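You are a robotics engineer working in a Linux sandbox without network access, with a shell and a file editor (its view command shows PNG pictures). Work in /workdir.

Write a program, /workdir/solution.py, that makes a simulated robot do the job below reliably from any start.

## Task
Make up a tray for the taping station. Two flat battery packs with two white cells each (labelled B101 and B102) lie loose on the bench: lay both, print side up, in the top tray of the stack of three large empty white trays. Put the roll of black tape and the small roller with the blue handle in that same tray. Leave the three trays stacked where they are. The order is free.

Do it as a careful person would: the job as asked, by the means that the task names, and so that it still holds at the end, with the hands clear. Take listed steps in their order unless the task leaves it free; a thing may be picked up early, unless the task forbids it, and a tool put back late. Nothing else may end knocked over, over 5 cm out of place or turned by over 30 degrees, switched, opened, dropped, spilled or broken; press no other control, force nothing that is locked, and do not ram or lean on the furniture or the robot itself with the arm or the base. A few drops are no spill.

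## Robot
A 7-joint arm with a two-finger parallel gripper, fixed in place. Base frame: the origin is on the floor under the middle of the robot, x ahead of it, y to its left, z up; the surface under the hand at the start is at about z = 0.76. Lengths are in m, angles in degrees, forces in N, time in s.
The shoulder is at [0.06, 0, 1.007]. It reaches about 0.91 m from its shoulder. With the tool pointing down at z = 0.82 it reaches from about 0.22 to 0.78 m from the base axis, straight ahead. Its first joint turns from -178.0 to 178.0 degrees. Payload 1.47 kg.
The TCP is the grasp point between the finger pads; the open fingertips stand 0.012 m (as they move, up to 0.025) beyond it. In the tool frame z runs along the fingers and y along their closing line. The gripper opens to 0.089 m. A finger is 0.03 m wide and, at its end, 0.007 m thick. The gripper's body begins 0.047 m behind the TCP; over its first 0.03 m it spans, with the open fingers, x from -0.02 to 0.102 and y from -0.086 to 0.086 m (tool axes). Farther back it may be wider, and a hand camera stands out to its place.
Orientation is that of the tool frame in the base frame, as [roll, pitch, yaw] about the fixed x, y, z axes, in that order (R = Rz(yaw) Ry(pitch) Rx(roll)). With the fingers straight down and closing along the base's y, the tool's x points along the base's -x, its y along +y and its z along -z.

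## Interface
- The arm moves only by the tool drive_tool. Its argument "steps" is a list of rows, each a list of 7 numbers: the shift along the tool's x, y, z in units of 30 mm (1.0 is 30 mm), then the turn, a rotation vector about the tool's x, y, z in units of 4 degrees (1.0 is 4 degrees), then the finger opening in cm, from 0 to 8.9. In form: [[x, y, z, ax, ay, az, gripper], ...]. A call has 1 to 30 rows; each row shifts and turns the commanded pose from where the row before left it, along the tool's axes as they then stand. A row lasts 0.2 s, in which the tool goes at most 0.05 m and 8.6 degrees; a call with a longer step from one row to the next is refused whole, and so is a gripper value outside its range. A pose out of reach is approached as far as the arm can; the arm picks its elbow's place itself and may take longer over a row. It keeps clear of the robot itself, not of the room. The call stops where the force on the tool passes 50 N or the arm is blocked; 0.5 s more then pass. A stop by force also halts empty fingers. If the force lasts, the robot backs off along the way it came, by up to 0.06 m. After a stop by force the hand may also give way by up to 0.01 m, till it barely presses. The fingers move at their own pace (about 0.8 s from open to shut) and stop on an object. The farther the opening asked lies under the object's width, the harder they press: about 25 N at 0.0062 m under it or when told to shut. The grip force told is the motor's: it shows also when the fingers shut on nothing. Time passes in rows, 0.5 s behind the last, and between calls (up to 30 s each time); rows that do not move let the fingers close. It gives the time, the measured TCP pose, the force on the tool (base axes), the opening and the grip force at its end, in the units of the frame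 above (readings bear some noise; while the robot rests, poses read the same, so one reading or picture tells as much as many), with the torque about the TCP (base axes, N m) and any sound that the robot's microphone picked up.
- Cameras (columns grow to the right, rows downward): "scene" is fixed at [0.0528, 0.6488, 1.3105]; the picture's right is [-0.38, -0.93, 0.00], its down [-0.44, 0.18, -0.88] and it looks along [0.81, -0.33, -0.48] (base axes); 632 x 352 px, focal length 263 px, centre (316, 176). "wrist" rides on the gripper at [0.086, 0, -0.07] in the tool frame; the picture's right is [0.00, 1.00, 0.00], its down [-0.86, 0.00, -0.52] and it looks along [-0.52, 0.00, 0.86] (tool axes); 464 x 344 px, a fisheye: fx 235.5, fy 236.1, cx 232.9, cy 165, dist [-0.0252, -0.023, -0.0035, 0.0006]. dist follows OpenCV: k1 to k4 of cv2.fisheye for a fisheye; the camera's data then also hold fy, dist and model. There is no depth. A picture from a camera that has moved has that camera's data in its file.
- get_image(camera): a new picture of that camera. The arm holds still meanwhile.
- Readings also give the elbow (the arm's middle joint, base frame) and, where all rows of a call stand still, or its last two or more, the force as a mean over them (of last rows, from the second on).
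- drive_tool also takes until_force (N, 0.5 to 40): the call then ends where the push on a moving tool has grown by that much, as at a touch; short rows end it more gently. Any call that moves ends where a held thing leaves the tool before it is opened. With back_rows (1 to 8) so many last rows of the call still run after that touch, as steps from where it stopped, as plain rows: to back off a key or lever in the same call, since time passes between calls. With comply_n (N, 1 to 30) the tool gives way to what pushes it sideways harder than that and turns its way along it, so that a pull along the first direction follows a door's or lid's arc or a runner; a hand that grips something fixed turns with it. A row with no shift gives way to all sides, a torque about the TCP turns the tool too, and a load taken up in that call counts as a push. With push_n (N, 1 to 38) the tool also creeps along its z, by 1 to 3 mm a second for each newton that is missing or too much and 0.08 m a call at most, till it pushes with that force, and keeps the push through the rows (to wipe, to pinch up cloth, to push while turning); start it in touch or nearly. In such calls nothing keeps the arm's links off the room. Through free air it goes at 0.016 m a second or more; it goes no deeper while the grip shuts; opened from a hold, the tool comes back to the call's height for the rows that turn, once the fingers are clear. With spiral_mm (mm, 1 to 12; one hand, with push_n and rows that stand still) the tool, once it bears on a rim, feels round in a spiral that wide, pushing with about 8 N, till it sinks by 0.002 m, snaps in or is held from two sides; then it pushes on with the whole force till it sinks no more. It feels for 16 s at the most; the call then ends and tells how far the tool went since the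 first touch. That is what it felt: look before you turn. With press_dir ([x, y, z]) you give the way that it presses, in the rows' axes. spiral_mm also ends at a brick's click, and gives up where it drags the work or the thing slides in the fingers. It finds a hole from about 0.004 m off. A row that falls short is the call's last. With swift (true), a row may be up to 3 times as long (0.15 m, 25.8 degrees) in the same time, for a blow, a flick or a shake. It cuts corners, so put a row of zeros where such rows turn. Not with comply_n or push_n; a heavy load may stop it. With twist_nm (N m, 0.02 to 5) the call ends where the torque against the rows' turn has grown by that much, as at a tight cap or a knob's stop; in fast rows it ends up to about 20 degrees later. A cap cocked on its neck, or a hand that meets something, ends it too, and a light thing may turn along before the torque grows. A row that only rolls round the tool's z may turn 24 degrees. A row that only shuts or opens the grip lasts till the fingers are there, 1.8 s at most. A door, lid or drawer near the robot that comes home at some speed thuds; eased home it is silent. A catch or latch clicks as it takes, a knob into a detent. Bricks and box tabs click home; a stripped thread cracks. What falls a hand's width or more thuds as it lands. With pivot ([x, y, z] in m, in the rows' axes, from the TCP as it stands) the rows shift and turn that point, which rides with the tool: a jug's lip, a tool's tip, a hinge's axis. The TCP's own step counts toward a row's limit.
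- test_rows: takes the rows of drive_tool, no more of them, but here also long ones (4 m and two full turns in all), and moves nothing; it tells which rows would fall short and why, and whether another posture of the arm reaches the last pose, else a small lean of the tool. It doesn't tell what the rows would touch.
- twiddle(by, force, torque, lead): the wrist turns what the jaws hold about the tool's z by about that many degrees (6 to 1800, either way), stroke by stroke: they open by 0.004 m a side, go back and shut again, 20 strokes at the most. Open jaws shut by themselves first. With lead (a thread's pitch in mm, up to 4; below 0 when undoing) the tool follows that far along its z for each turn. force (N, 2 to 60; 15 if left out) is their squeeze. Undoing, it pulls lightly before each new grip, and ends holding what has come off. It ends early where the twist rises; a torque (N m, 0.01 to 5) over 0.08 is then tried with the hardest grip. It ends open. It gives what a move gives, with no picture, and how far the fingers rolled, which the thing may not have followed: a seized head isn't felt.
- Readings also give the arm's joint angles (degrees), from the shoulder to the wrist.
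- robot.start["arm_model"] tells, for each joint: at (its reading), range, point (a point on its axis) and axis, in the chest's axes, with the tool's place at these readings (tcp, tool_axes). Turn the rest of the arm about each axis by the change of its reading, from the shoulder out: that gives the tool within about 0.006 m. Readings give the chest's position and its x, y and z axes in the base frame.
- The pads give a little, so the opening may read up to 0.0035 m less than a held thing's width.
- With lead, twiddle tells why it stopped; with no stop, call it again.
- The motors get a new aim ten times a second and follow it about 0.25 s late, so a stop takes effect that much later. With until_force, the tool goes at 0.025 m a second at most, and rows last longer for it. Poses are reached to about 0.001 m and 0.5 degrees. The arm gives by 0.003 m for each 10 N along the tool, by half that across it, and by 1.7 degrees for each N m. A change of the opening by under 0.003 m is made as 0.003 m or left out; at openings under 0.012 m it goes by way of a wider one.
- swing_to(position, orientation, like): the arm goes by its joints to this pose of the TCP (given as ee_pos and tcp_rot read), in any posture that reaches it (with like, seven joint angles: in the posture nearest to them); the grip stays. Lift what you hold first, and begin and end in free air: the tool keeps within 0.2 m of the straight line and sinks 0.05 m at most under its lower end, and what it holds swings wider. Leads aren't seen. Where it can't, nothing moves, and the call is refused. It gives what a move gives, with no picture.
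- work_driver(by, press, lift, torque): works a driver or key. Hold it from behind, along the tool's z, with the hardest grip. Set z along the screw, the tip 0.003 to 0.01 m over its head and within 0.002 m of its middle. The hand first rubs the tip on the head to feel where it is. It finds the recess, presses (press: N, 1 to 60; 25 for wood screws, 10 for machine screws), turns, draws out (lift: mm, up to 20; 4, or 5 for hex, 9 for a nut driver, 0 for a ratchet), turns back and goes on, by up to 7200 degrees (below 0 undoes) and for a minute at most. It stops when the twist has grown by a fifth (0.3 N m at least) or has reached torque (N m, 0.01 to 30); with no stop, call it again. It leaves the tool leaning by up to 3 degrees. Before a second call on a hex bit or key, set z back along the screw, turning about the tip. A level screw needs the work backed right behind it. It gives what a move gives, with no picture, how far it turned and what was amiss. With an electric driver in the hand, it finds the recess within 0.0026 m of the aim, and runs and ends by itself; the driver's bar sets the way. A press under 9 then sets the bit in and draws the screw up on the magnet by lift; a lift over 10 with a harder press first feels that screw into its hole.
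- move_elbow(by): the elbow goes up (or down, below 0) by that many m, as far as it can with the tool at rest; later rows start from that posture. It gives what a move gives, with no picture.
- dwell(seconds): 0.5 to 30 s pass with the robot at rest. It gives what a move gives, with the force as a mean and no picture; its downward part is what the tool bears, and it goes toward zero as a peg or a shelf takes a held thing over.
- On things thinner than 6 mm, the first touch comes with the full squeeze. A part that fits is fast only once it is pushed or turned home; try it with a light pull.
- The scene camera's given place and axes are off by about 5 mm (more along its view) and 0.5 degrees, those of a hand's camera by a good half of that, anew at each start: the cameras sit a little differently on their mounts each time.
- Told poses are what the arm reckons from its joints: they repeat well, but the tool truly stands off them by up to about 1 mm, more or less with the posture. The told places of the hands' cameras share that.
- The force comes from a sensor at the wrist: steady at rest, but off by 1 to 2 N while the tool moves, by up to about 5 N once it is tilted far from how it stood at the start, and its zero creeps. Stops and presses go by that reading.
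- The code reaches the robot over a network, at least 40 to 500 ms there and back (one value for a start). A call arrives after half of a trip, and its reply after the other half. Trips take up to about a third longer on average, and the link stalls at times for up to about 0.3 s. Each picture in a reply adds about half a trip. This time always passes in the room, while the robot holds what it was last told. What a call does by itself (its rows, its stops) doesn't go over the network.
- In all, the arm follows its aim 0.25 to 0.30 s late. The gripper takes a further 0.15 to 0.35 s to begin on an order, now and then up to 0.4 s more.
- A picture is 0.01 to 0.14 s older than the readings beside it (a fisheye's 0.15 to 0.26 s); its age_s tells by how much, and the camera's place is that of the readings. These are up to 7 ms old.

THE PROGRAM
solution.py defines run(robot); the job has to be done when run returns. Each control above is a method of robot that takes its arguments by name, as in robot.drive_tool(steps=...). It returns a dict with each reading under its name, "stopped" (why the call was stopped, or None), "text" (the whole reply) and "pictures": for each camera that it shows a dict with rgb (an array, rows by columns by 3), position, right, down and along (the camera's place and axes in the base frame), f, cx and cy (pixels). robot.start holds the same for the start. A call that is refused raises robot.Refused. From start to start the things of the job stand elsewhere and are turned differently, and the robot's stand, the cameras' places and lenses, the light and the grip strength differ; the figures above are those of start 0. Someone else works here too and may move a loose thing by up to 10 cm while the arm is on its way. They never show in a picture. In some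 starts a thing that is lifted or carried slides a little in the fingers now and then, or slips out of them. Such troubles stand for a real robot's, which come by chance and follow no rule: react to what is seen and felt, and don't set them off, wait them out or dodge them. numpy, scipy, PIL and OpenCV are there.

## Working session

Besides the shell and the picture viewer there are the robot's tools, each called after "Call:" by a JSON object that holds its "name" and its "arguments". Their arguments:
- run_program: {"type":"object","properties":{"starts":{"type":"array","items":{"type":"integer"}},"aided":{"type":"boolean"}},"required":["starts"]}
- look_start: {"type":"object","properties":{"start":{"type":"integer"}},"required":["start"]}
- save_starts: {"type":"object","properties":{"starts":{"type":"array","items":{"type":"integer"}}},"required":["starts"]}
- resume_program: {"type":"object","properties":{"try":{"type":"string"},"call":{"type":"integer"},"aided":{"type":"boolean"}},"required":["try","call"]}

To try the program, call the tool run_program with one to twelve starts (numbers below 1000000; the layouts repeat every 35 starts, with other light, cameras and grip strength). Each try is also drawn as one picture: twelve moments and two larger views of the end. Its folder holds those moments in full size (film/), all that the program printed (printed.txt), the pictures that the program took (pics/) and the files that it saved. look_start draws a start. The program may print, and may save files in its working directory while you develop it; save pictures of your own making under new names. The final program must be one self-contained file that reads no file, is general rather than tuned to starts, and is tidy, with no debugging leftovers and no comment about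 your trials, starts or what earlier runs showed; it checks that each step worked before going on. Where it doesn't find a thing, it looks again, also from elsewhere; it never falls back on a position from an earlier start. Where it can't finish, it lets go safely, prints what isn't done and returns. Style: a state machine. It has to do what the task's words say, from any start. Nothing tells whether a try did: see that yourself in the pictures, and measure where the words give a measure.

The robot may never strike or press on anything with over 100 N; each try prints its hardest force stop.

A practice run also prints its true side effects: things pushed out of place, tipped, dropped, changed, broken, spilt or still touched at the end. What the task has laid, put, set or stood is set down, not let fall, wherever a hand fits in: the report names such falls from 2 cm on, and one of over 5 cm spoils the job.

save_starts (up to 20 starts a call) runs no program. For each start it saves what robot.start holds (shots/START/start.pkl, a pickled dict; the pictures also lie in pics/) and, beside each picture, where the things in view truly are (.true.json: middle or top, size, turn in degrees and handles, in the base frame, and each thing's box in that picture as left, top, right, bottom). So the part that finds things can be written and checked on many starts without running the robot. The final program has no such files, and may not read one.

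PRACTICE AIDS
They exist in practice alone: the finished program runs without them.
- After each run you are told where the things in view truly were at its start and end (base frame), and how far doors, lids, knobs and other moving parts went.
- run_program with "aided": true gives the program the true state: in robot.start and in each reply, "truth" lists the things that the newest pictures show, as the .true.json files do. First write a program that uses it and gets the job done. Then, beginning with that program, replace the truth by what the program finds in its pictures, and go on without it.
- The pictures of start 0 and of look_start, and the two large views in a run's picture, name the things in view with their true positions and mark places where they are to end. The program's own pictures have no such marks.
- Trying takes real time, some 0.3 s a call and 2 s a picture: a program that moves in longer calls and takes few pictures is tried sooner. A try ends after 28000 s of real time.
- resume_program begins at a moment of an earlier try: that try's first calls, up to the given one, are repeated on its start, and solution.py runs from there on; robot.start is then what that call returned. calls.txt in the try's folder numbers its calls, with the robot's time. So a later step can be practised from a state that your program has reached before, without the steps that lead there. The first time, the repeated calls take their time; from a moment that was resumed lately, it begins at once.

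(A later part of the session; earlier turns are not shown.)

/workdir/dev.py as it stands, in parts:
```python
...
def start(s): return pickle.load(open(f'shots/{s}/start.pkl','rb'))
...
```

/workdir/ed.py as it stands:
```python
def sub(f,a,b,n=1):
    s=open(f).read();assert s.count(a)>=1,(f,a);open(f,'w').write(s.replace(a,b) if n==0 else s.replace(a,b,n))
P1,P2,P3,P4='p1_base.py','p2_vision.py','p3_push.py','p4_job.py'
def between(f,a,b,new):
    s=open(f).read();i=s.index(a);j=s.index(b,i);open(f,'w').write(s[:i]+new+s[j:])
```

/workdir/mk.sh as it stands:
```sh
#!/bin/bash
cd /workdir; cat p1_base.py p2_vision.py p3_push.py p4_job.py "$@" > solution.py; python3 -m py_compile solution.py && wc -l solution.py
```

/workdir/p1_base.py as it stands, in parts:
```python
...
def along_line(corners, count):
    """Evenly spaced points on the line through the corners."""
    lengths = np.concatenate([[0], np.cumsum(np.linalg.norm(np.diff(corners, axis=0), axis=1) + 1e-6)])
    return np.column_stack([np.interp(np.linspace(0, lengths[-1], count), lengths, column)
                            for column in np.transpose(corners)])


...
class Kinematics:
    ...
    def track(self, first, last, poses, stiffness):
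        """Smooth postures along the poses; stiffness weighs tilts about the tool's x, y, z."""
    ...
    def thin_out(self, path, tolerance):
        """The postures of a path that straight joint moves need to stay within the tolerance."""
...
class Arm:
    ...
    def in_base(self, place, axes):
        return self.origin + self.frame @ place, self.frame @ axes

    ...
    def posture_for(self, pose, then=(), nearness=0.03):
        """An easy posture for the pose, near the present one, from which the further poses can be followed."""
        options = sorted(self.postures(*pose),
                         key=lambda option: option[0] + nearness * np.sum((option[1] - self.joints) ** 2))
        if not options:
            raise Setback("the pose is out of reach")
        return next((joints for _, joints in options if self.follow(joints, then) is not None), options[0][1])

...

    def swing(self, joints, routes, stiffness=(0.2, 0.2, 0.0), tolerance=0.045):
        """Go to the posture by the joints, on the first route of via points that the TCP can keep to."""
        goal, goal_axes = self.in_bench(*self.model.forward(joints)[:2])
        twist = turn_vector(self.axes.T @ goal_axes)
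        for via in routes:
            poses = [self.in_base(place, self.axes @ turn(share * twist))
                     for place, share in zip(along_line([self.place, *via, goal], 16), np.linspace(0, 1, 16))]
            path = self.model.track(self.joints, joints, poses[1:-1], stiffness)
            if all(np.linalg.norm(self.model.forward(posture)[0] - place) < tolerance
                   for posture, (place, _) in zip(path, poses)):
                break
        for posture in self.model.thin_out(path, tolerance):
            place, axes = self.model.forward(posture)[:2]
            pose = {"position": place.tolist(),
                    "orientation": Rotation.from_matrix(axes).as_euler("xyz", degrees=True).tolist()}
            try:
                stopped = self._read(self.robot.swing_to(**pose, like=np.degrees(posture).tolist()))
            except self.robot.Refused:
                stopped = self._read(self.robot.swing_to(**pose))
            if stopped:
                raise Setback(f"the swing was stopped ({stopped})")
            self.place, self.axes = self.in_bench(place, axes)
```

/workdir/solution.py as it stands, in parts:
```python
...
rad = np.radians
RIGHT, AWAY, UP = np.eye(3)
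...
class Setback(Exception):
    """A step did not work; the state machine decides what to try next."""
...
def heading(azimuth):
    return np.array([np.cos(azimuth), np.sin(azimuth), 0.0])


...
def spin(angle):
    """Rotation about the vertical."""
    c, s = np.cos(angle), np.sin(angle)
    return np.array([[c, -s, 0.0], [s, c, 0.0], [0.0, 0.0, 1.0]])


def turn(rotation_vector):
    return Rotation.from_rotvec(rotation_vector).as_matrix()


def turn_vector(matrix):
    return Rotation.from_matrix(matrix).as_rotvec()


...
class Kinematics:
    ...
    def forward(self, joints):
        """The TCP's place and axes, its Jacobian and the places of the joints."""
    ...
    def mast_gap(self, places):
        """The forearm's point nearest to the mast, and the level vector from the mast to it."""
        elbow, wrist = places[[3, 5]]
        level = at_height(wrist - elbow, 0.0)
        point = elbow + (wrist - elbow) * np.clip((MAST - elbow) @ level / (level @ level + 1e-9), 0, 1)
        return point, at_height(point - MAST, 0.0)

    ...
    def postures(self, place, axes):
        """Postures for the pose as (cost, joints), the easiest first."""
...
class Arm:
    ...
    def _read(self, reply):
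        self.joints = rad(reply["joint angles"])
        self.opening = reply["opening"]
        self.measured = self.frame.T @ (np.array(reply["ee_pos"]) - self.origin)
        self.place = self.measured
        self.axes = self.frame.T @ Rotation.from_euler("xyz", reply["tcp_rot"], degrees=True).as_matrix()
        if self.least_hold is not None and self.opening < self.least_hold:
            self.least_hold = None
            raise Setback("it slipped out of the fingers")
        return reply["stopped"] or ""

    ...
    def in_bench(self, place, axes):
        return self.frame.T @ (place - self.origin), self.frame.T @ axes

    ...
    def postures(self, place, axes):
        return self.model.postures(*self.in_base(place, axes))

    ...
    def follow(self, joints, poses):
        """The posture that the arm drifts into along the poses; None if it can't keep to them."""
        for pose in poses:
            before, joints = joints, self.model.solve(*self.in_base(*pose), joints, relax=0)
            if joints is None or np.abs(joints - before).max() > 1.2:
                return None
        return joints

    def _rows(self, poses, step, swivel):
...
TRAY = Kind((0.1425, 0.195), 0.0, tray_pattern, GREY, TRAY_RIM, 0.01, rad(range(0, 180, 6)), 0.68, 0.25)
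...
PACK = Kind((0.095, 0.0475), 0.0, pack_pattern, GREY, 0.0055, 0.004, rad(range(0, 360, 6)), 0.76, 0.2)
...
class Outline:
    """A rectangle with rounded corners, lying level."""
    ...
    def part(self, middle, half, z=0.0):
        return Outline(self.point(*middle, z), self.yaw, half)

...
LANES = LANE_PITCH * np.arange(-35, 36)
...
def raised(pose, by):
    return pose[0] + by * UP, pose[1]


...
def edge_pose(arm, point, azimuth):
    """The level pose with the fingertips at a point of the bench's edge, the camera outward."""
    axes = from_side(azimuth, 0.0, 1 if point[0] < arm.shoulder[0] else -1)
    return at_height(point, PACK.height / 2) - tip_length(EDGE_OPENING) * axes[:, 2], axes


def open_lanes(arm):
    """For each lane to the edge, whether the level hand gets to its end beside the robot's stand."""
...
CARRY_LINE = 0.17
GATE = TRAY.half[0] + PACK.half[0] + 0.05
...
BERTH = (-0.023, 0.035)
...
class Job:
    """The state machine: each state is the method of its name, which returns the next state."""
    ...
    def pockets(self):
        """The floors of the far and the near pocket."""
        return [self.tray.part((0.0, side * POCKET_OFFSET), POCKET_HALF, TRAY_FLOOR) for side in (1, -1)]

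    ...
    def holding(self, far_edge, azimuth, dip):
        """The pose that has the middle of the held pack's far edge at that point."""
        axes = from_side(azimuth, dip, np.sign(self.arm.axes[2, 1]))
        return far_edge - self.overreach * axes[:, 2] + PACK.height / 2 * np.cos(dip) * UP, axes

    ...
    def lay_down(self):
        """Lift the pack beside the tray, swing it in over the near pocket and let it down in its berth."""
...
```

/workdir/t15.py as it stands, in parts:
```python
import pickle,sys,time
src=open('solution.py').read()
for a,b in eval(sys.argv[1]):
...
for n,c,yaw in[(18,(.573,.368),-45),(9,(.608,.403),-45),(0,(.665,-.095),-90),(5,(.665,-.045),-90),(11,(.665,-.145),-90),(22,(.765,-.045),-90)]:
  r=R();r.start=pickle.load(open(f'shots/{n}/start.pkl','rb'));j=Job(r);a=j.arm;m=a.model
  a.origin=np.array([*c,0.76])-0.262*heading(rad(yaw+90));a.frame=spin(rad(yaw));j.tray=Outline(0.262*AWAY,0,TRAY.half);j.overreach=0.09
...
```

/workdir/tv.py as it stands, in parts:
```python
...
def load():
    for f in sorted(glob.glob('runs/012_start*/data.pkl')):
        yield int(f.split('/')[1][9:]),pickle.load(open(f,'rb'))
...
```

```bash
cd /workdir && cat p4_job.py
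```

```text
# ---------------------------------------------------------------- the job

WANTED = {ROLLER: 1, TAPE: 1, PACK: 2}
NAMES = {ROLLER: "roller", TAPE: "roll of tape", PACK: "battery pack"}
GRIP_WIDTH = {ROLLER: 0.017, TAPE: 0.062, PACK: 0.0055}
HANDLE_GRIPS = (-0.008, -0.03, -0.052)
SEAT_SLACK = 0.006
STACK_HOLDS = 2.2
MOST_SLIDE = 0.011
HOVER = 0.07
CARRY_LOW = 0.025
CARRY_PACK = 0.04
CARRY_HIGH = 0.07
CARRY_LINE = 0.17
GATE = TRAY.half[0] + PACK.half[0] + 0.05
FOLDED = 0.46
BERTH = (-0.023, 0.035)
TRAY_REACH = 0.85
SURVEY_AZIMUTHS = (0.2, 0.9, -0.5, 0.55, -0.15, 1.4, -1.2)
SEARCH_PLACES = [(0.4, 0.13), (-0.36, 0.13), (0.0, 0.05), (0.19, 0.13), (-0.19, 0.13),
                 (0.62, 0.1), (-0.5, 0.08), (0.3, 0.33), (-0.3, 0.33)]
MOST_SETBACKS = 12
MOST_CORRECTIONS = 8
MOST_STEPS = 400


class State(Enum):
    FIND_TRAY = auto()
    MEASURE_BENCH = auto()
    TAKE_STOCK = auto()
    SEARCH = auto()
    LOOK_CLOSE = auto()
    PICK_UP = auto()
    SET_DOWN = auto()
    TOPPLE = auto()
    MAKE_ROOM = auto()
    PUSH = auto()
    NUDGE = auto()
    TAKE_AT_EDGE = auto()
    TURN_OVER = auto()
    BRING_OVER = auto()
    LAY_DOWN = auto()
    RECOVER = auto()
    PARK = auto()
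    DONE = auto()


class Job:
    """The state machine: each state is the method of its name, which returns the next state."""

    def __init__(self, robot):
        self.robot, self.arm = robot, Arm(robot)
        self.camera_offset, self.white = np.zeros(3), None
        self.tray = self.lanes = None
        self.edge = self.level = 0.0
        self.stowed = {kind: [] for kind in WANTED}
        self.loose, self.clutter, self.failed_grips, self.jammed = [], [], [], []
        self.survey, self.search_places = cycle(SURVEY_AZIMUTHS), list(SEARCH_PLACES)
        self.kind = self.thing = self.route = self.refuge = self.overreach = None
        self.setbacks, self.corrections, self.doubted = Counter(), Counter(), False

    def run(self):
        state, steps = State.FIND_TRAY, 0
        while state is not State.DONE:
            steps += 1
            if steps > MOST_STEPS and state in (State.TAKE_STOCK, State.LOOK_CLOSE):
                state = State.PARK
            try:
                state = getattr(self, state.name.lower())()
            except (Setback, self.robot.Refused) as setback:
                print(f"{state.name}: {setback}")
                self.setbacks[self.kind] += 1
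                state = State.DONE if state is State.PARK else State.RECOVER
        faults = [f"a {NAMES[kind]} is not in the tray" for kind in WANTED for _ in range(self.lacking(kind))]
        faults += [f"the {NAMES[kind]} does not lie flat in the tray" for kind, _ in self.astray()]
        print(f"Not done: {'; '.join(faults)}." if faults else "The tray is made up.")

    # ---- what is known

    def lacking(self, kind):
        return max(WANTED[kind] - len(self.stowed[kind]), 0)

    def worth_trying(self, kind):
        return self.setbacks[kind] < MOST_SETBACKS * WANTED.get(kind, 1)

    def chores(self):
        return [kind for kind in WANTED if self.lacking(kind) and self.worth_trying(kind)]

    def pockets(self):
        """The floors of the far and the near pocket."""
        return [self.tray.part((0.0, side * POCKET_OFFSET), POCKET_HALF, TRAY_FLOOR) for side in (1, -1)]

    def berths(self):
        """The places kept for the packs that are still to come."""
        return [pocket.part(BERTH, PACK.half) for pocket in self.pockets()
                if all(pocket.distance(pack.middle) > 0 for pack in self.stowed[PACK])]

    def kept_free(self):
        """The berths, and before each the room for the lead and the fingers."""
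        return [part for berth in self.berths() for part in (berth, berth.part((-0.03, -0.07), (0.06, 0.04)))]

    def in_tray(self):
        return sum(self.stowed.values(), [])

    def seated(self, kind, thing):
        return min(pocket.distance(footprint(kind, thing)).max() for pocket in self.pockets()) < SEAT_SLACK

    def over_tray(self, kind, thing):
        return self.tray.distance(footprint(kind, thing)).min() < -0.004

    def astray(self):
        """What lies on the tray's walls, on something else or in a pack's way, as (kind, thing)."""
        def in_the_way(thing):
            others = [other for other in self.in_tray() if other is not thing]
            return clearance(thing.border(), others + self.kept_free()).min() < -0.006

        return [(kind, thing) for kind in sorted(WANTED, key=lambda kind: kind is not self.kind)
                for thing in self.stowed[kind]
                if not self.seated(kind, thing) or kind is not PACK and in_the_way(thing)]

    def take_up(self, kind, thing):
        """Make it the thing to work on, at about the height at which it must lie where it is."""
        if self.tray.distance(thing.middle) < 0:
            level = TRAY_FLOOR if self.seated(kind, thing) else ON_WALLS
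        else:
            level = TRAY_RIM / 2 if self.over_tray(kind, thing) else 0.0
        self.kind, self.thing = kind, replace(thing, middle=at_height(thing.middle, level))

    def ground(self, points):
        """The greatest height of the bench, the tray and the packs in it under the points."""
        inside = self.tray.part((0.0, 0.0), np.add(POCKET_HALF, (0.0, POCKET_OFFSET)))
        return np.select([clearance(points, self.stowed[PACK]) < 0, clearance(points, self.pockets()) < -0.002,
                          inside.distance(points) < -0.002, self.tray.distance(points) < 0],
                         [TRAY_FLOOR + PACK.height, TRAY_FLOOR, TRAY_DIVIDER, TRAY_RIM], 0.0).max()

    def obstacles(self):
        others = [other for other in self.loose + self.in_tray() + self.clutter
                  if np.linalg.norm((other.middle - self.thing.middle)[:2]) > 0.03]
        return [self.tray, *others] if self.thing.on_bench else others

    def back_of_bench(self):
        """The station's equipment stands behind the tray's middle; the work is done before it."""
        return Outline((self.tray.middle[1] + 1.0) * AWAY, 0.0, (2.0, 1.0))

    # ---- looking and getting about

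    def view(self):
        picture = self.robot.get_image(camera="wrist")["pictures"]["wrist"]
        white = np.percentile(picture["rgb"], 97) if self.white is None else self.white
        return View(picture, self.arm, self.camera_offset, white)

    def travel(self, pose, then=()):
        """Swing the empty hand to the pose, over the things and well out from the shoulder."""
        arm, via = self.arm, []
        for point in np.linspace(arm.place, pose[0], 5)[[1, 3]]:
            radius = max(np.linalg.norm((point - arm.shoulder)[:2]), 0.42)
            via.append(at_height(arm.shoulder + radius * heading(arm.bearing(point)), max(point[2], 0.15)))
        arm.swing(arm.posture_for(pose, then), [via, np.add(via, 0.1 * UP)])

    def look_at(self, target, height, azimuth=None):
        azimuth = self.arm.bearing(target) if azimuth is None else azimuth
        for tilt in np.arange(0.0, 1.0, 0.15):
            axes = from_above(azimuth, 0.35 + tilt)
            place = at_height(target, height) - height * np.tan(tilt) * heading(azimuth) - axes @ CAMERA_MOUNT
            if self.arm.spare_reach(place, axes) > 2 * SPARE_REACH:
                self.travel((place, axes))
                self.arm.set_grip(FULLY_OPEN)
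                return self.view()
        raise Setback("the place is too far to look at")

    def sight_tray(self, target, azimuth):
        view = self.look_at(target - 0.045 * heading(azimuth), 0.45, azimuth)
        for tray in view.find(FILLED_TRAY, Outline(target, azimuth, (0.11, 0.11)), in_sight=0.6):
            expected = azimuth - np.pi / 2
            self.tray = Outline(tray.middle, expected + wrap(tray.yaw - expected, np.pi), TRAY.half)
            return view
        raise Setback("the tray is not in sight")

    def make_sure_it_is_there(self):
        """A last look before the hand goes down; after one doubt, the fresh close look is trusted."""
        self.doubted = not self.doubted and self.view().misses(self.kind, self.thing)
        if self.doubted:
            raise Setback(f"the {NAMES[self.kind]} is no longer where it was seen")

    def touch_down(self, expected, force=2.5):
        """Lower the hand till it touches; gives how far above the expected height of the TCP that was."""
        arm = self.arm
        for height, step in [(expected + 0.007, 0.005), (expected - 0.012, 0.0015)]:
            if arm.place[2] > height and arm.glide([(at_height(arm.place, height), arm.axes)], step, touch=force):
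                return arm.place[2] - expected
        raise Setback("nothing was felt under the hand")

    def hover_before(self, opening, poses):
        self.travel(raised(poses[0], HOVER), poses)
        self.arm.set_grip(opening)

    def descend(self, pose):
        if self.arm.glide([pose], 0.005, touch=3.5) and self.arm.place[2] > pose[0][2] + 0.003:
            raise Setback("the fingers came down on something")

    def stroke(self, poses, force=14.0):
        """Push along the poses, back off and rise. True if that much resistance cut the stroke short."""
        arm = self.arm
        resisted = arm.glide(poses, 0.005, rad(3), touch=force)
        back = 0.004 * unit(poses[-2][0] - poses[-1][0])
        arm.glide([(arm.place + back + rise * UP, arm.axes) for rise in (0.001, HOVER)])
        return resisted

    # ---- states: getting to know the place

    def find_tray(self):
        arm = self.arm
        azimuth = next(self.survey) - azimuth_of(arm.frame[:, 0])
        self.travel((at_height(arm.shoulder, 0.38) + 0.4 * heading(azimuth), from_above(azimuth, 0.7)))
        view = self.view()
        for tray in view.find(TRAY, Outline(at_height(view.place, 0.0), 0.0, (0.6, 0.6)), in_sight=0.6):
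            inside = view.patch(tray.part((0.0, 0.0), (0.11, 0.16), TRAY_FLOOR), 0.004) @ GREY
            empty = np.nanpercentile(inside, 2) > 0.6 * np.nanmedian(inside)
            if empty and np.linalg.norm((tray.middle - arm.shoulder)[:2]) < TRAY_REACH:
                bearing = arm.bearing(tray.middle)
                arm.move_frame(tray.middle, bearing + wrap(tray.yaw + np.pi / 2 - bearing, np.pi) - np.pi / 2)
                return State.MEASURE_BENCH
        raise Setback("no stack of empty trays is in sight from here")

    def measure_bench(self):
        """Calibrate the camera over the white tray, then tie the frame to the bench's front edge."""
        arm = self.arm
        view = self.look_at(0.02 * AWAY, 0.22, np.pi / 2)
        floor = view.patch(Outline(TRAY_FLOOR * UP + 0.1 * AWAY, 0.0, (0.1, 0.05)), 0.004)
        self.white = np.nanmedian(floor, axis=(0, 1)) * view.white
        for _ in range(4):
            self.camera_offset += View(view.lens, arm, self.camera_offset, self.white).camera_offset(arm)
        if np.linalg.norm(self.camera_offset) > 0.015:
            self.camera_offset = np.zeros(3)
        view = self.sight_tray(np.zeros(3), np.pi / 2)
        tray, self.tray = self.tray, None
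        edge = view.front_edge(-0.39, -0.21)
        if edge is None:
            raise Setback("the bench's edge is not in sight")
        angle = np.arctan(edge[1])
        depth = (tray.middle - edge(0.0) * AWAY) @ heading(angle + np.pi / 2)
        arm.move_frame(tray.middle - depth * heading(angle + np.pi / 2), angle)
        self.tray = Outline(depth * AWAY, tray.yaw - angle, TRAY.half)
        self.lanes = open_lanes(arm)
        return State.SEARCH

    def on_the_walls(self, view, kind):
        """The things of a kind that lie over the tray's walls or, in a pack's case, lean on one of its sides."""
        tray = self.tray
        things = view.find(kind, tray.part((0.0, -0.02), np.add(TRAY.half, (0.08, 0.02)), ON_WALLS), in_sight=0.6)
        for side in (1, -1) if kind is PACK else ():
            slope = side * rad(17) * heading(tray.yaw + np.pi / 2)
            flank = tray.part((side * (TRAY.half[0] + 0.05), -0.08), (0.05, 0.1), TRAY_RIM)
            things += view.levelled(tray.point(side * TRAY.half[0], 0.0, TRAY_RIM), slope).find(kind, flank)
        return [thing for thing in things if self.over_tray(kind, thing)]

    def take_stock(self):
        """See what lies in the tray, and how."""
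        view = self.sight_tray(self.tray.middle, self.tray.yaw + np.pi / 2)
        floor = self.tray.part((0.0, 0.0), TRAY.half, TRAY_FLOOR)
        for kind, count in WANTED.items():
            found = [thing for thing in view.find(kind, floor) if self.seated(kind, thing)]
            for thing in self.on_the_walls(view, kind):
                if clearance(thing.middle, found) > 0:
                    found.append(thing)
            self.stowed[kind] = found[:count]
        for kind, thing in self.astray():
            if self.corrections[kind] < MOST_CORRECTIONS:
                self.corrections[kind] += 1
                self.stowed[kind].remove(thing)
                self.take_up(kind, thing)
                return State.LOOK_CLOSE
        return State.SEARCH if self.chores() else State.PARK

    def loose_things(self, view, target, half):
        area = Outline(at_height(target, 0.0), 0.0, half)
        found = {kind: [thing for thing in view.find(kind, area, in_sight=0.7)
                        if self.tray.distance(thing.middle) > -0.01][:self.lacking(kind)]
                 for kind in WANTED if self.lacking(kind)}
        self.loose = sum(found.values(), [])
        return found

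    def sees_upended_tape(self, view, target):
        """A roll that slipped at the rim may stand on its edge beside the tray."""
        area = Outline(at_height(target, 0.0), 0.0, (0.27, 0.17))
        for roll in view.find(UPENDED_TAPE, area) if self.setbacks[TAPE] else []:
            if 0 < self.tray.distance(roll.middle) < 0.1:
                self.kind, self.thing = TAPE, roll
                return True
        return False

    def search(self):
        """Look the bench over, part by part; the small things go first, as they hinder the pushing."""
        self.kind = None
        for place in list(self.search_places):
            view = self.look_at(at_height(place, 0.0), 0.42)
            found = self.loose_things(view, place, (0.3, 0.2))
            self.clutter, self.edge = view.clutter([self.tray, *self.loose]), 0.0
            for kind in self.chores():
                if found[kind]:
                    self.take_up(kind, found[kind][0])
                    self.search_places.sort(key=lambda other: other != place)
                    return State.LOOK_CLOSE
                if kind is TAPE and self.sees_upended_tape(view, place):
                    return State.TOPPLE
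        self.setbacks.update({kind: MOST_SETBACKS * WANTED[kind] // 3 for kind in self.chores()})
        return State.TAKE_STOCK

    def locate(self, view):
        """Find the thing anew, near where it was seen or left; it may lie higher than was thought."""
        for rise in (0.0, 0.01):
            for thing in view.find(self.kind, Outline(self.thing.middle + rise * UP, 0.0, (0.11, 0.11)), in_sight=0.7):
< truncated lines 315-369 >
...   for along, azimuth, skew, opening in ways:
            azimuth = bearing + wrap(azimuth + skew - bearing)
            sweep = Outline(thing.point(along, 0.0), azimuth, (FINGER_HALF_WIDTH, opening / 2 + FINGER_THICKNESS))
            point = at_height(sweep.middle, self.ground(sweep.point(*lattice(sweep.half, 0.003))))
            marks = finger_marks(point, azimuth, opening)
            cost = (abs(skew) + 6 * abs(along) + 0.2 * abs(azimuth - bearing) + 0.5 * max(-np.sin(azimuth), 0)
                    + 100 * max(0.006 - clearance(marks, self.obstacles()).min(), 0)
                    + 5 * max(-self.back_of_bench().distance(marks).min(), 0) * (point[2] == 0)
                    + 60 * max(point[2] - thing.middle[2], 0)
                    + 0.4 * sum(abs(wrap(azimuth - tried)) < 0.25 for tried in self.failed_grips))
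            options.append((cost, point, azimuth, opening))
        options.sort(key=lambda option: option[0])
        return [option[1:] for option in options if option[0] < options[0][0] + 1.5]

    def route_to(self, spot, point, azimuths, lean, overhang):
        """The poses from the point, in over the near pocket, to the spot; low while clear of the tray."""
        entry = np.array([np.clip(point[0], -0.09, 0.09), CARRY_LINE, 0.0])
        corners = [point, spot] if self.thing.on_tray else [point, entry, spot]
        route = []
        for under, azimuth in zip(along_line(corners, 13), np.linspace(*azimuths, 13)):
            height = np.interp(self.tray.distance(under) - overhang, [0.04, 0.1], [CARRY_HIGH, CARRY_LOW])
            route.append(astride(at_height(under, height), azimuth, lean, GRIP_WIDTH[self.kind]))
        return [*route, astride(spot, azimuths[1], lean, GRIP_WIDTH[self.kind])]

    def plan_carry(self):
        """The opening, the gripping pose and the route to the tray; the hand keeps its lean all the way."""
        arm, thing, width = self.arm, self.thing, GRIP_WIDTH[self.kind]
        for leans, (point, azimuth, opening) in product((LEANS, UTMOST_LEANS), self.grips()):
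            leans = [lean for lean in leans if arm.spare_reach(*astride(point, azimuth, lean, width)) > SPARE_REACH]
            if not leans:
                continue
            forward = np.cos(azimuth - thing.yaw) > 0
            behind = np.linalg.norm((thing.middle - point)[:2]) * (1 if forward else -1)
            for (spot, final), lean in product(self.free_spots(behind, 0.0 if forward else np.pi)[:4], leans):
                pose = astride(point, azimuth, lean, width)
                route = self.route_to(spot, point, (azimuth, final), lean, thing.half[0] + abs(behind))
                if all(SPARE_REACH < arm.spare_reach(*step) < FOLDED for step in route) and any(
                        arm.follow(joints, route) is not None for _, joints in arm.postures(*pose)):
                    return opening, pose, route
        raise Setback(f"the {NAMES[self.kind]} is out of reach")

    def grip(self):
        arm, width = self.arm, GRIP_WIDTH[self.kind]
        arm.set_grip(0.0)
        if not max(width - 0.007, 0.0015) < arm.opening < width + 0.005:
            raise Setback(f"the fingers did not get the {NAMES[self.kind]}")
        arm.least_hold = arm.opening / 2

    def pick_up(self):
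        opening, pose, self.route = self.plan_carry()
        self.travel(raised(pose, HOVER), [pose, *self.route])
        self.make_sure_it_is_there()
        self.failed_grips.append(azimuth_of(pose[1][:, 0]))
        self.arm.set_grip(opening)
        self.descend(pose)
        self.refuge = pose
        self.grip()
        self.failed_grips.clear()
        return State.SET_DOWN

    def set_down(self):
        self.arm.glide(self.route[:-1], 0.035, rad(8))
        self.release(self.route[-1])
        return State.TAKE_STOCK

    def release(self, pose):
        arm = self.arm
        self.touch_down(pose[0][2])
        arm.least_hold = self.refuge = None
        arm.set_grip(min(arm.opening + 0.008, FULLY_OPEN))
        arm.shift(0.025 * UP, step=0.006)
        arm.shift((HOVER - 0.025) * UP)

    def away_from_tray(self, azimuth):
        return max(heading(azimuth), -heading(azimuth),
                   key=lambda way: self.tray.distance(self.thing.middle + 0.01 * way))

    def hemmed_in(self):
        """Whether the roller's handle lies too close along the tray's side, with bench ahead to roll it on."""
        gaps = self.tray.distance(self.thing.point(np.array(HANDLE_GRIPS), 0.0))
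        return (self.kind is ROLLER and 0 < gaps.min() and gaps.max() < (0.045 if self.failed_grips else 0.027)
                and self.thing.point(0.045, 0.0)[1] > 0.03)

    def shove(self, points, facing):
        """Push with the shut, upright fingers along the points, their broad side facing that way."""
        self.setbacks[self.kind] += 1
        self.failed_grips.clear()
        bearing = self.arm.bearing(self.thing.middle)
        azimuth = bearing + wrap(azimuth_of(facing) + np.pi / 2 - bearing, np.pi)
        poses = [astride(point, azimuth, 0.0, 0.0) for point in points]
        self.hover_before(0.0, poses)
        self.descend(poses[0])
        self.stroke(poses)

    def topple(self):
        """Tip an upended roll over, away from the tray."""
        outward = self.away_from_tray(self.thing.yaw)
        self.shove([at_height(self.thing.middle + way * outward, TRAY_RIM + 0.004) for way in (-0.05, 0.05)], outward)
        return State.TAKE_STOCK

    def make_room(self):
        """Push the end of the roller's handle slantwise out from the tray."""
        along, outward = heading(self.thing.yaw), self.away_from_tray(self.thing.yaw + np.pi / 2)
        end = at_height(self.thing.point(-0.08, 0.0), 0.001)
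        end += max(FINGER_HALF_WIDTH + 0.005 - self.tray.distance(end), 0.0) * outward
        self.shove([end - 0.02 * along, end, end + 0.045 * along + 0.035 * outward], along + 0.4 * outward)
        return State.TAKE_STOCK

    # ---- states: the packs

    def planner(self):
        obstacles = [self.back_of_bench(), *self.obstacles()]
        return PushPlanner(self.arm, obstacles, self.lanes, -1 if self.thing.overturned else 1)

    def push(self):
        planner = self.planner()
        if planner.can_take(self.thing, self.edge):
            return State.TAKE_AT_EDGE
        opening, poses, expected = planner.next_stroke(self.thing, self.edge)
        self.hover_before(opening, poses)
        self.make_sure_it_is_there()
        place, axes = poses[0]
        if (place + axes @ [-FINGER_HALF_WIDTH, 0.0, tip_length(opening)])[1] > self.edge + 0.008:
            level = self.touch_down(place[2])
            if level > 0.004:
                raise Setback("the fingers came down on something")
            self.level = level
        else:
            self.descend(raised(poses[0], self.level + 0.001))
        self.setbacks[PACK] += self.stroke([raised(pose, self.level + 0.001) for pose in poses])
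        self.thing = expected
        return State.LOOK_CLOSE

    def nudge(self):
        """A pack on the tray's walls is pushed into a pocket or, if it is mostly outside, back on the bench."""
        pack = self.thing
        if pack.on_tray:
            trespass = min(self.pockets(), key=lambda pocket: pocket.distance(pack.middle)).distance
        else:
            def trespass(points):
                return -self.tray.distance(points)
        way, poses = self.planner().nudge(pack, trespass, self.jammed)
        tips = np.array([place + tip_length(0.0) * axes[:, 2] for place, axes in poses])
        swept = tips[:, None] + Outline(np.zeros(3), 0.0, (0.02, 0.02), 0.02).border()
        poses = [raised(pose, max(self.ground(swept), TRAY_DIVIDER) + 0.002) for pose in poses]
        self.hover_before(0.0, poses)
        self.descend(poses[0])
        if self.stroke(poses, STACK_HOLDS):
            self.jammed.append(way)
        return State.TAKE_STOCK

    def holding(self, far_edge, azimuth, dip):
        """The pose that has the middle of the held pack's far edge at that point."""
        axes = from_side(azimuth, dip, np.sign(self.arm.axes[2, 1]))
        return far_edge - self.overreach * axes[:, 2] + PACK.height / 2 * np.cos(dip) * UP, axes

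    def take_at_edge(self):
        arm, pack = self.arm, self.thing
        azimuth = wrap(pack.yaw - np.pi / 2)
        inward = heading(azimuth)
        place, axes = edge_pose(arm, pack.middle - inward * (pack.middle[1] - self.edge) / inward[1], azimuth)
        axes = axes @ spin(np.pi * pack.overturned)
        before, beyond = (place - RUN_UP * inward, axes), (place + 0.006 * inward, axes)
        try:
            arm.set_grip(EDGE_OPENING)
            self.travel(raised(before, LEVEL_HOVER), [before, beyond])
            if not arm.can_glide([before, beyond]):
                raise Setback("the level hand has no room at this part of the edge")
        except (Setback, self.robot.Refused):
            self.lanes &= np.abs(LANES - pack.middle[0]) > 0.035
            raise
        arm.glide([raised(before, 0.09)])
        self.make_sure_it_is_there()
        arm.glide([before])
        if arm.glide([(place - 0.008 * inward, axes)], 0.005, touch=3.0):
            raise Setback("the fingers met the pack's side")
        arm.glide([beyond], 0.0015, touch=2.5)
        arm.glide([(at_height(arm.place - 0.002 * inward, place[2]), axes)])
        self.grip()
        self.overreach = (pack.middle - arm.place) @ inward + PACK.half[1]
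        self.refuge = self.holding(np.array([pack.middle[0], CARRY_LINE, 0.0]), np.pi / 2, rad(45))
        return State.TURN_OVER if pack.overturned else State.BRING_OVER

    def turn_over(self):
        """A pack that has fallen print side down is rolled half round in the hand."""
        arm = self.arm
        arm.glide([(arm.place + 0.13 * UP, arm.axes @ spin(-np.sign(arm.joints[6]) * angle))
                   for angle in rad([0, 90, 180])])
        self.refuge = (self.refuge[0], self.refuge[1] @ spin(np.pi))
        return State.BRING_OVER

    def bring_over(self):
        """Carry the pack low along the bench to the tray's side; a touch there tells how it sits in the fingers."""
        arm = self.arm
        start, axes = raised(self.refuge, CARRY_PACK)
        gate = np.array([np.clip(start[0], -GATE, GATE), *start[1:]])
        arm.glide([(arm.place + 0.012 * UP, arm.axes), (start, axes), (gate, axes)], 0.02, rad(6))
        if self.touch_down(self.refuge[0][2], force=1.5) > MOST_SLIDE:
            raise Setback("the pack has slid in the fingers")
        return State.LAY_DOWN

    def lay_down(self):
        """Lift the pack beside the tray, swing it in over the near pocket and let it down in its berth."""
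        arm, berth = self.arm, self.berths()[0]
        azimuth = berth.yaw + np.pi / 2
        far_edge = berth.point(0.0, PACK.half[1])
        for dip in rad([45, 52, 59, 66]):
            pose = self.holding(far_edge - 0.015 * heading(azimuth), azimuth, dip)
            drawn_back = (pose[0] - 0.06 * heading(azimuth) - 0.04 * UP, pose[1])
            if arm.spare_reach(*drawn_back) < FOLDED:
                break
        above = raised(pose, 0.045)
        arm.glide([(at_height(arm.place, above[0][2]), arm.axes)], 0.02)
        entry = next((point for point in np.linspace([above[0][0], *arm.place[1:]], above[0], 12)
                      if arm.spare_reach(point, arm.axes) < FOLDED - 0.02), above[0])
        posture = arm.posture_for(above, [pose, drawn_back], nearness=0.5)
        arm.swing(posture, [[entry], []], stiffness=(6, 6, 6), tolerance=0.008)
        self.let_down(pose, 0.015)
        return State.TAKE_STOCK

    def stand_on_edge(self, pose, advance):
        """Stand the held pack on its far edge; if it has slid, square it up and follow it down with loose fingers."""
        arm, axes = self.arm, pose[1]
        forward, dip = unit(at_height(axes[:, 2], 0.0)), np.arcsin(-axes[2, 2])
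        early = self.touch_down(pose[0][2], force=1.5)
        ahead = arm.place + np.clip(advance - early / np.tan(dip), -advance, 1.5 * advance) * forward
        arm.glide([(arm.place + 0.002 * UP, axes), (ahead + 0.002 * UP, axes), (ahead, axes)], 0.005)
        arm.least_hold = self.refuge = None
        home = (arm.place + early / np.sin(dip) * axes[:, 2], axes)
        if early > OVERHANG * np.sin(dip):
            arm.glide([home], 0.003, touch=7.0)
        if early > 0.004:
            arm.set_grip(0.012)
            arm.glide([home], 0.003, touch=2.0)

    def let_down(self, pose, advance):
        """Stand the pack on its far edge, lower its near edge on the lower finger and draw that out."""
        self.stand_on_edge(pose, advance)
        arm, axes = self.arm, pose[1]
        forward, dip = unit(at_height(axes[:, 2], 0.0)), np.arcsin(-axes[2, 2])
        opening = 0.012 + OVERHANG * np.tan(dip - rad(12))
        arm.set_grip(opening)
        floor = pose[0][2] - self.overreach * np.sin(dip) - PACK.height / 2 * np.cos(dip)
        far_edge = at_height(arm.place + (arm.place[2] - floor) / np.tan(dip) * forward, floor)
        lower_tip = axes @ [0.0, -np.sign(axes[2, 1]) * opening / 2, tip_length(opening)]
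        arm.glide([(far_edge - back * forward + height * UP - lower_tip, axes)
                   for back, height in [(0.068, 0.03), (0.086, 0.01), (0.11, 0.008)]], 0.004)
        arm.shift(HOVER * UP - 0.015 * forward)

    # ---- states: trouble and the end

    def recover(self):
        """Put back what is held, get the hand clear and look again."""
        arm = self.arm
        if self.setbacks[self.kind] > 3 * MOST_SETBACKS or not self.worth_trying(None):
            return State.PARK
        if arm.least_hold is not None:
            arm.shift(0.03 * UP)
            arm.glide([(at_height(self.refuge[0], arm.place[2]), self.refuge[1])])
            if self.kind is PACK:
                self.let_down(self.refuge, 0.0)
            else:
                self.release(self.refuge)
        elif arm.grip == 0.0:
            arm.set_grip(min(arm.opening + 0.012, FULLY_OPEN))
        if arm.axes[2, 2] > -0.1 and arm.place[2] < 0.01:
            arm.shift(-0.05 * arm.axes[:, 2])
        clear = LEVEL_HOVER + 0.06 * arm.axes[2, 2]
        if arm.place[2] < clear:
            arm.shift((clear - arm.place[2]) * UP)
        return State.FIND_TRAY if self.tray is None else State.TAKE_STOCK

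    def park(self):
        """Set down on the spot what could not be put back, and raise the hand."""
        arm = self.arm
        if arm.least_hold is not None:
            arm.least_hold = None
            arm.glide([(at_height(arm.place, 0.0), arm.axes)], 0.005, touch=2.5)
            arm.set_grip(min(arm.opening + 0.02, FULLY_OPEN))
            arm.shift(-0.05 * arm.axes[:, 2], step=0.005)
        if arm.place[2] < 0.2:
            arm.shift(0.1 * UP)
        return State.DONE


def run(robot):
    Job(robot).run()
```

```bash
cd /workdir && ls shots | tr '\n' ' ' && cat > t16.py <<'EOF'
import pickle,sys,time,json,glob
from multiprocessing import Pool
src=open('solution.py').read()
for a,b in eval(sys.argv[1]):
    assert a in src,a;src=src.replace(a,b)
exec(src)
class R:
    Refused=KeyError
    def swing_to(s,position,orientation,like):
        s.L.append(rad(like));return {'joint angles':like,'opening':.004,'ee_pos':position,'tcp_rot':orientation,'stopped':None}
LAY=[(18,(.573,.368),-45),(9,(.608,.403),-45),(0,(.665,-.095),-90),(5,(.665,-.045),-90),(11,(.665,-.145),-90),(22,(.765,-.045),-90),(29,(.431,.368),-45),(33,(.431,.439),-45),(25,(.515,.105),-90)]
def one(arg):
  n,c,yaw=arg;out=[];txt=[]
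  r=R();r.start=pickle.load(open(f'shots/{n}/start.pkl','rb'));j=Job(r);a=j.arm;m=a.model
  a.origin=np.array([*c,0.76])-0.262*heading(rad(yaw+90));a.frame=spin(rad(yaw));j.tray=Outline(0.262*AWAY,0,TRAY.half);j.overreach=0.09
  def glide(poses,*x,**k):
      rows,reached=a._rows(poses,0.02,rad(7));q=a.joints
      for p in reached:
          q2=a.follow(q,[p])
          if q2 is None: raise Setback('glide failed')
          q=q2;r.L.append(q)
      a.joints=q;a.place,a.axes=reached[-1]
  a.glide=glide;j.let_down=lambda *x:None;lanes=LANES[open_lanes(a)]
  cases=[]
  for u in lanes[::2]:
   for side in (0,1):
    P=edge_pose(a,np.array([u,0,0]),np.pi/2)
    for _,q in a.postures(*P)[:2] if not side else []:
      a.axes=P[1];S=raised(j.holding(np.array([u,CARRY_LINE,0]),np.pi/2,rad(45)),.04);G=np.array([np.clip(u,-GATE,GATE),S[0][1],.1416])
      tw=turn_vector(P[1].T@S[1]);poses=[(P[0]+t*(S[0]-P[0]),P[1]@turn(t*tw)) for t in np.linspace(0,1,8)]+[(p,S[1]) for p in np.linspace(S[0],G,6)]
      q=a.follow(q,poses)
      if q is not None: cases.append(q)
  if n==18: cases.append(rad([-21.4,37.0,96.2,141.2,-105.2,48.9,12.2]))
  if n==29: cases.append(rad([4.7,68.4,106.2,145.7,-107.5,95.2,18.0]))
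  for q in cases:
    for st in([],[j.pockets()[0].part(BERTH,PACK.half)]):
      j.stowed[PACK]=st;a.joints=q;a.place,a.axes=a.in_bench(*m.forward(q)[:2]);r.L=[q];t0=time.time()
      try: j.lay_down()
      except Setback as e: txt.append(f'{n} {len(st)} {e} {np.degrees(q).round()}');continue
      dt=time.time()-t0;low=1;gap=1;elb=9
      for q0,q1 in zip(r.L,r.L[1:]):
        for qq in np.linspace(q0,q1,8):
          F=m.forward(qq);p,A=a.in_bench(*F[:2]);low=min(low,*[(p+A@[x,0,.09])[2] for x in(-.095,.095)]);gap=min(gap,np.linalg.norm(m.mast_gap(F[3])[1]));elb=min(elb,F[3][3,2])
      if low<.058: txt.append(f'{n} {len(st)} {round(low*1000)} {np.degrees(q).round()} {np.degrees(r.L[-1]).round()}')
      out.append((low,len(r.L)-1,np.degrees(np.abs(np.diff(r.L,axis=0)).max()),gap,dt,np.degrees(np.array(r.L)[:,3].max()),np.degrees(np.array(r.L)[:,5].min()),elb))
  return out,txt
with Pool(4) as p: res=p.map(one,LAY,1)
for _,t in res:
    for l in t: print(l)
o=np.array(sum([r[0] for r in res],[]));print(sys.argv[1][-90:],'\n',len(o),'lowest',(np.sort(o[:,0])[:10]*1000).round(),'n<55',(o[:,0]<.055).sum(),'swings',o[:,1].mean().round(1),'jump',o[:,2].max().round(),'mast',o[:,3].min().round(3),'t',o[:,4].max().round(1),'j4',o[:,5].max().round(),'j6',o[:,6].min().round(),'elbow',o[:,7].min().round(3))
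EOF
nproc; time OMP_NUM_THREADS=1 python3 t16.py "[]"
```

```text
0 1 10 11 12 13 14 15 16 17 18 19 2 20 21 22 23 24 25 26 27 28 29 3 30 31 32 33 34 4 5 6 7 8 9 2
29 1 -56 [   3.   62.  103.  146. -107.   88.   21.] [ 46. -13.   1. 155.  -6.   8. -82.]
29 1 -58 [   1.   54.  103.  145. -103.   80.   22.] [ 46. -13.   1. 155.  -6.   8. -82.]
29 1 -45 [  -1.   49.  103.  145. -101.   76.   23.] [ 46. -13.   1. 155.  -6.   8. -82.]
29 1 -66 [   5.   68.  106.  146. -108.   95.   18.] [ 46. -13.   1. 155.  -6.   8. -82.]
[] 
 262 lowest [-66. -58. -56. -45.  62.  64.  65.  65.  65.  66.] n<55 4 swings 6.4 jump 109.0 mast 0.072 t 0.5 j4 174.0 j6 -30.0 elbow 1.126
real	0m24.429s
user	0m45.503s
sys	0m0.124s
```

```bash
cd /workdir && cat > e_.py <<'EOF'
from ed import *
between(P1,"    def swing(self, joints, routes","            place, axes = self.model.forward(posture)[:2]\n",'''    def plan_swing(self, joints, via, stiffness):
        """Postures that lead to the given one by the via points, and how far the TCP strays on the way."""
        goal, goal_axes = self.in_bench(*self.model.forward(joints)[:2])
        twist = turn_vector(self.axes.T @ goal_axes)
        poses = [self.in_base(place, self.axes @ turn(share * twist))
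                 for place, share in zip(along_line([self.place, *via, goal], 16), np.linspace(0, 1, 16))]
        path = self.model.track(self.joints, joints, poses[1:-1], stiffness)
        places = np.array([place for place, _ in poses])
        halfway = [self.model.forward(posture)[0] for posture in (path[1:] + path[:-1]) / 2]
        return path, np.linalg.norm(halfway - (places[1:] + places[:-1]) / 2, axis=1).max()

    def swing(self, postures, routes, stiffness=(0.2, 0.2, 0.0), tolerance=0.045):
        """Go by the joints to one of the postures: the first to which the TCP can keep to one of the routes."""
        plans = []
        for joints, via in product(postures, routes):
            plans.append(self.plan_swing(joints, via, stiffness))
            if plans[-1][1] < tolerance:
                break
        path, stray = min(plans, key=lambda plan: plan[1])
        self.stray = stray, len(plans)
        for posture in self.model.thin_out(path, tolerance):
''')
sub(P4,"arm.swing(arm.posture_for(pose, then), [via","arm.swing([arm.posture_for(pose, then)], [via")
sub(P4,'''        posture = arm.posture_for(above, [pose, drawn_back], nearness=0.5)
        arm.swing(posture, [[entry], []], stiffness=(6, 6, 6), tolerance=0.008)
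''','''        postures = [arm.posture_for(above, [pose, drawn_back], nearness=0.5)]
        drifted = arm.follow(arm.joints, [(place, above[1]) for place in along_line([arm.place, entry, above[0]], 16)])
        if drifted is not None and arm.follow(drifted, [pose, drawn_back]) is not None:
            postures.append(drifted)
        arm.swing(postures, [[entry], []], stiffness=(6, 6, 6), tolerance=0.008)
''')
EOF
python3 e_.py; ./mk.sh; sed -i 's/      if low<.058: txt.append(f.{n} {len(st)} {round(low\*1000)}/      if low<.058 or a.stray[0]>.008 or a.stray[1]>2: txt.append(f'"'"'{n} {len(st)} {round(low*1000)} stray {a.stray[0]*1000:.0f} {a.stray[1]}/' t16.py; OMP_NUM_THREADS=1 python3 t16.py "[]"
```

```text
1605 solution.py
29 1 75 stray 0 3 [   3.   62.  103.  146. -107.   88.   21.] [-46.  85. 108. 147. -99.  79. -31.]
29 1 75 stray 0 3 [   1.   54.  103.  145. -103.   80.   22.] [-48.  79. 107. 147. -96.  73. -30.]
29 1 75 stray 0 3 [  -1.   49.  103.  145. -101.   76.   23.] [-49.  75. 107. 147. -94.  69. -30.]
29 1 75 stray 0 3 [   5.   68.  106.  146. -108.   95.   18.] [ -44.   91.  109.  147. -101.   85.  -32.]
[] 
 262 lowest [64. 65. 65. 65. 65. 66. 66. 66. 66. 66.] n<55 0 swings 6.3 jump 109.0 mast 0.072 t 0.4 j4 174.0 j6 -30.0 elbow 1.017
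```

```bash
cd /workdir && ls runs | tail -15; cat fin.py; cat t13.py; grep -n "def footprint" -A14 p2_vision.py; grep -n "POCKET_\|^TRAY\|ON_WALLS =" p2_vision.py | head -20; grep -n "def nudge" -A32 p3_push.py
```

```text
042_start129
042_start130
042_start131
042_start132
042_start133
042_start134
042_start135
042_start136
042_start137
042_start138
042_start139
042_start158
043_start134
044_start134
045_start134
import sys,glob,cv2,numpy as np
ims=[]
for r in sorted(sum([glob.glob(g) for g in sys.argv[1:]],[])):
    f=sorted(glob.glob(r+'/pics/*wrist.png'))[-1];m=cv2.imread(f)[20:290,110:360];m=cv2.resize(m,None,fx=1.5,fy=1.5,interpolation=cv2.INTER_CUBIC)
    cv2.putText(m,r.split('start')[-1],(4,18),0,0.6,(0,255,255),2);ims.append(m)
while len(ims)%4: ims.append(ims[0]*0)
cv2.imwrite('v/fin.png',np.vstack([np.hstack(ims[i:i+4]) for i in range(0,len(ims),4)]))
import json,glob,sys
exec(open('p1_base.py').read());exec(open('p2_vision.py').read())
run=sys.argv[1];c=np.array([0.431,0.368,0.76]);yaw=rad(-45)
for f in sorted(glob.glob(run+'/pics/*wrist.json')):
    d=json.load(open(f));v=View.__new__(View);v.lens=d
    v.place=spin(yaw).T@(np.array(d['position'])-c);v.axes=spin(yaw).T@np.column_stack([d['right'],d['down'],d['along']])
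    im=cv2.imread(f[:-4]+'png')[...,::-1];v.whole=v.clear=(im/np.percentile(im,97)).astype('f4')
    t=v.find(FILLED_TRAY,Outline(np.zeros(3),0,(.06,.06)),in_sight=.4)
    print(f[-14:-11],(v.place*1000).round(),[((x.middle[:2]*1000).round().tolist(),round(np.degrees(wrap(x.yaw,np.pi)),1)) for x in t[:1]])
126:def footprint(kind, thing):
127-    """Points round the part that a thing rests on."""
128-    return (replace(thing, half=(0.075, 0.006)) if kind is ROLLER else thing).border()
129-
130-
131-def lattice(half, pitch):
132-    return np.meshgrid(*[pitch * np.arange(-np.ceil(reach / pitch), np.ceil(reach / pitch) + 1) for reach in half])
133-
134-
135-def compare(total, seen, picture, used, pattern):
136-    """Correlation and contrast of a picture against a pattern, and the share of it in sight."""
137-    count = np.maximum(total(seen, used), 1.0)
138-    picture_mean, pattern_mean = total(picture, used) / count, total(seen, pattern) / count
139-    both = total(picture, pattern) / count - picture_mean * pattern_mean
140-    picture_spread = np.maximum(total(picture ** 2, used) / count - picture_mean ** 2, 1e-4)
9:TRAY_FLOOR = 0.029
10:TRAY_DIVIDER = 0.038
11:TRAY_RIM = 0.043
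12:ON_WALLS = (TRAY_FLOOR + TRAY_RIM) / 2
13:POCKET_HALF = (0.130, 0.089)
14:POCKET_OFFSET = 0.0933
72:TRAY = Kind((0.1425, 0.195), 0.0, tray_pattern, GREY, TRAY_RIM, 0.01, rad(range(0, 180, 6)), 0.68, 0.25)
164:    def nudge(self, pack, trespass, jammed):
165-        """The stroke, on a side that rests on the tray's walls, that best gets the pack off them: its way, its poses.
166-
167-        trespass tells for points how far they lie beyond the foot of those walls; jammed lists ways that failed."""
168-        place, facing = complex(*pack.middle[:2]), np.exp(1j * pack.yaw)
169-        corners = self._borders(place + facing * self.shifts, facing * self.turns)[..., :-1]
170-        fingers = place + facing * self.fingers
171-        costs = np.linalg.norm(np.maximum(trespass(as_point(corners)) + 0.012, 0), axis=-1)
172-        costs += 0.002 * np.arange(costs.shape[1]) + 0.03 * self.slants[:, None]
173-        costs += sum(0.03 * (np.abs(self.fingers[:, 2:3] - way) < 0.04) for way in jammed)
174-        usable = trespass(as_point(fingers[:, :1])) > LANDING_GAP + FINGER_THICKNESS - 0.006
175-        costs = np.where(usable & (np.abs(fingers - self.shoulder) < self.leaning_reach), costs, np.inf)[:, 1:6]
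176-        if np.isinf(costs.min()):
177-            raise Setback("no way to push the pack off the tray's walls")
178-        contact, length = np.unravel_index(costs.argmin(), costs.shape)
179-        return self.fingers[contact, 2], self._poses(place, facing, contact, length + 1)
180-
181-    def _poses(self, place, facing, contact, length):
182-        feet = as_point(place + facing * self.fingers[contact, :length + 1])
183-        bearing = self.arm.bearing(feet.mean(axis=0))
184-        if np.abs(feet @ [1, 1j, 0] - self.shoulder).max() > self.upright_reach:
185-            # A leaning face tends to ride up on the pack: lean least to pull and most to push away.
186-            outward = unit(feet[1] - feet[0]) @ heading(bearing)
187-            body_is_free = self._room((feet - 0.06 * heading(bearing)) @ [1, 1j, 0]).min() > 0.09
188-            for lean in rad([10, 20, 30, 37, 45] if outward < -0.3 else [52 if outward > 0.6 and body_is_free else 45]):
189-                poses = [standing(foot, bearing, lean, 0.0) for foot in feet]
190-                if min(self.arm.spare_reach(*pose) for pose in poses) > SPARE_REACH:
191-                    break
192-            return poses
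193-        along = np.unwrap(np.angle(1j * facing * self.normal[contact] * self.turns[contact, :length + 1]))
194-        along += wrap(along.mean() - bearing, np.pi) + bearing - along.mean()
195-        return [standing(foot - FINGER_HALF_WIDTH * heading(azimuth), azimuth, 0.0, 0.0)
196-                for foot, azimuth in zip(feet, along)]
```

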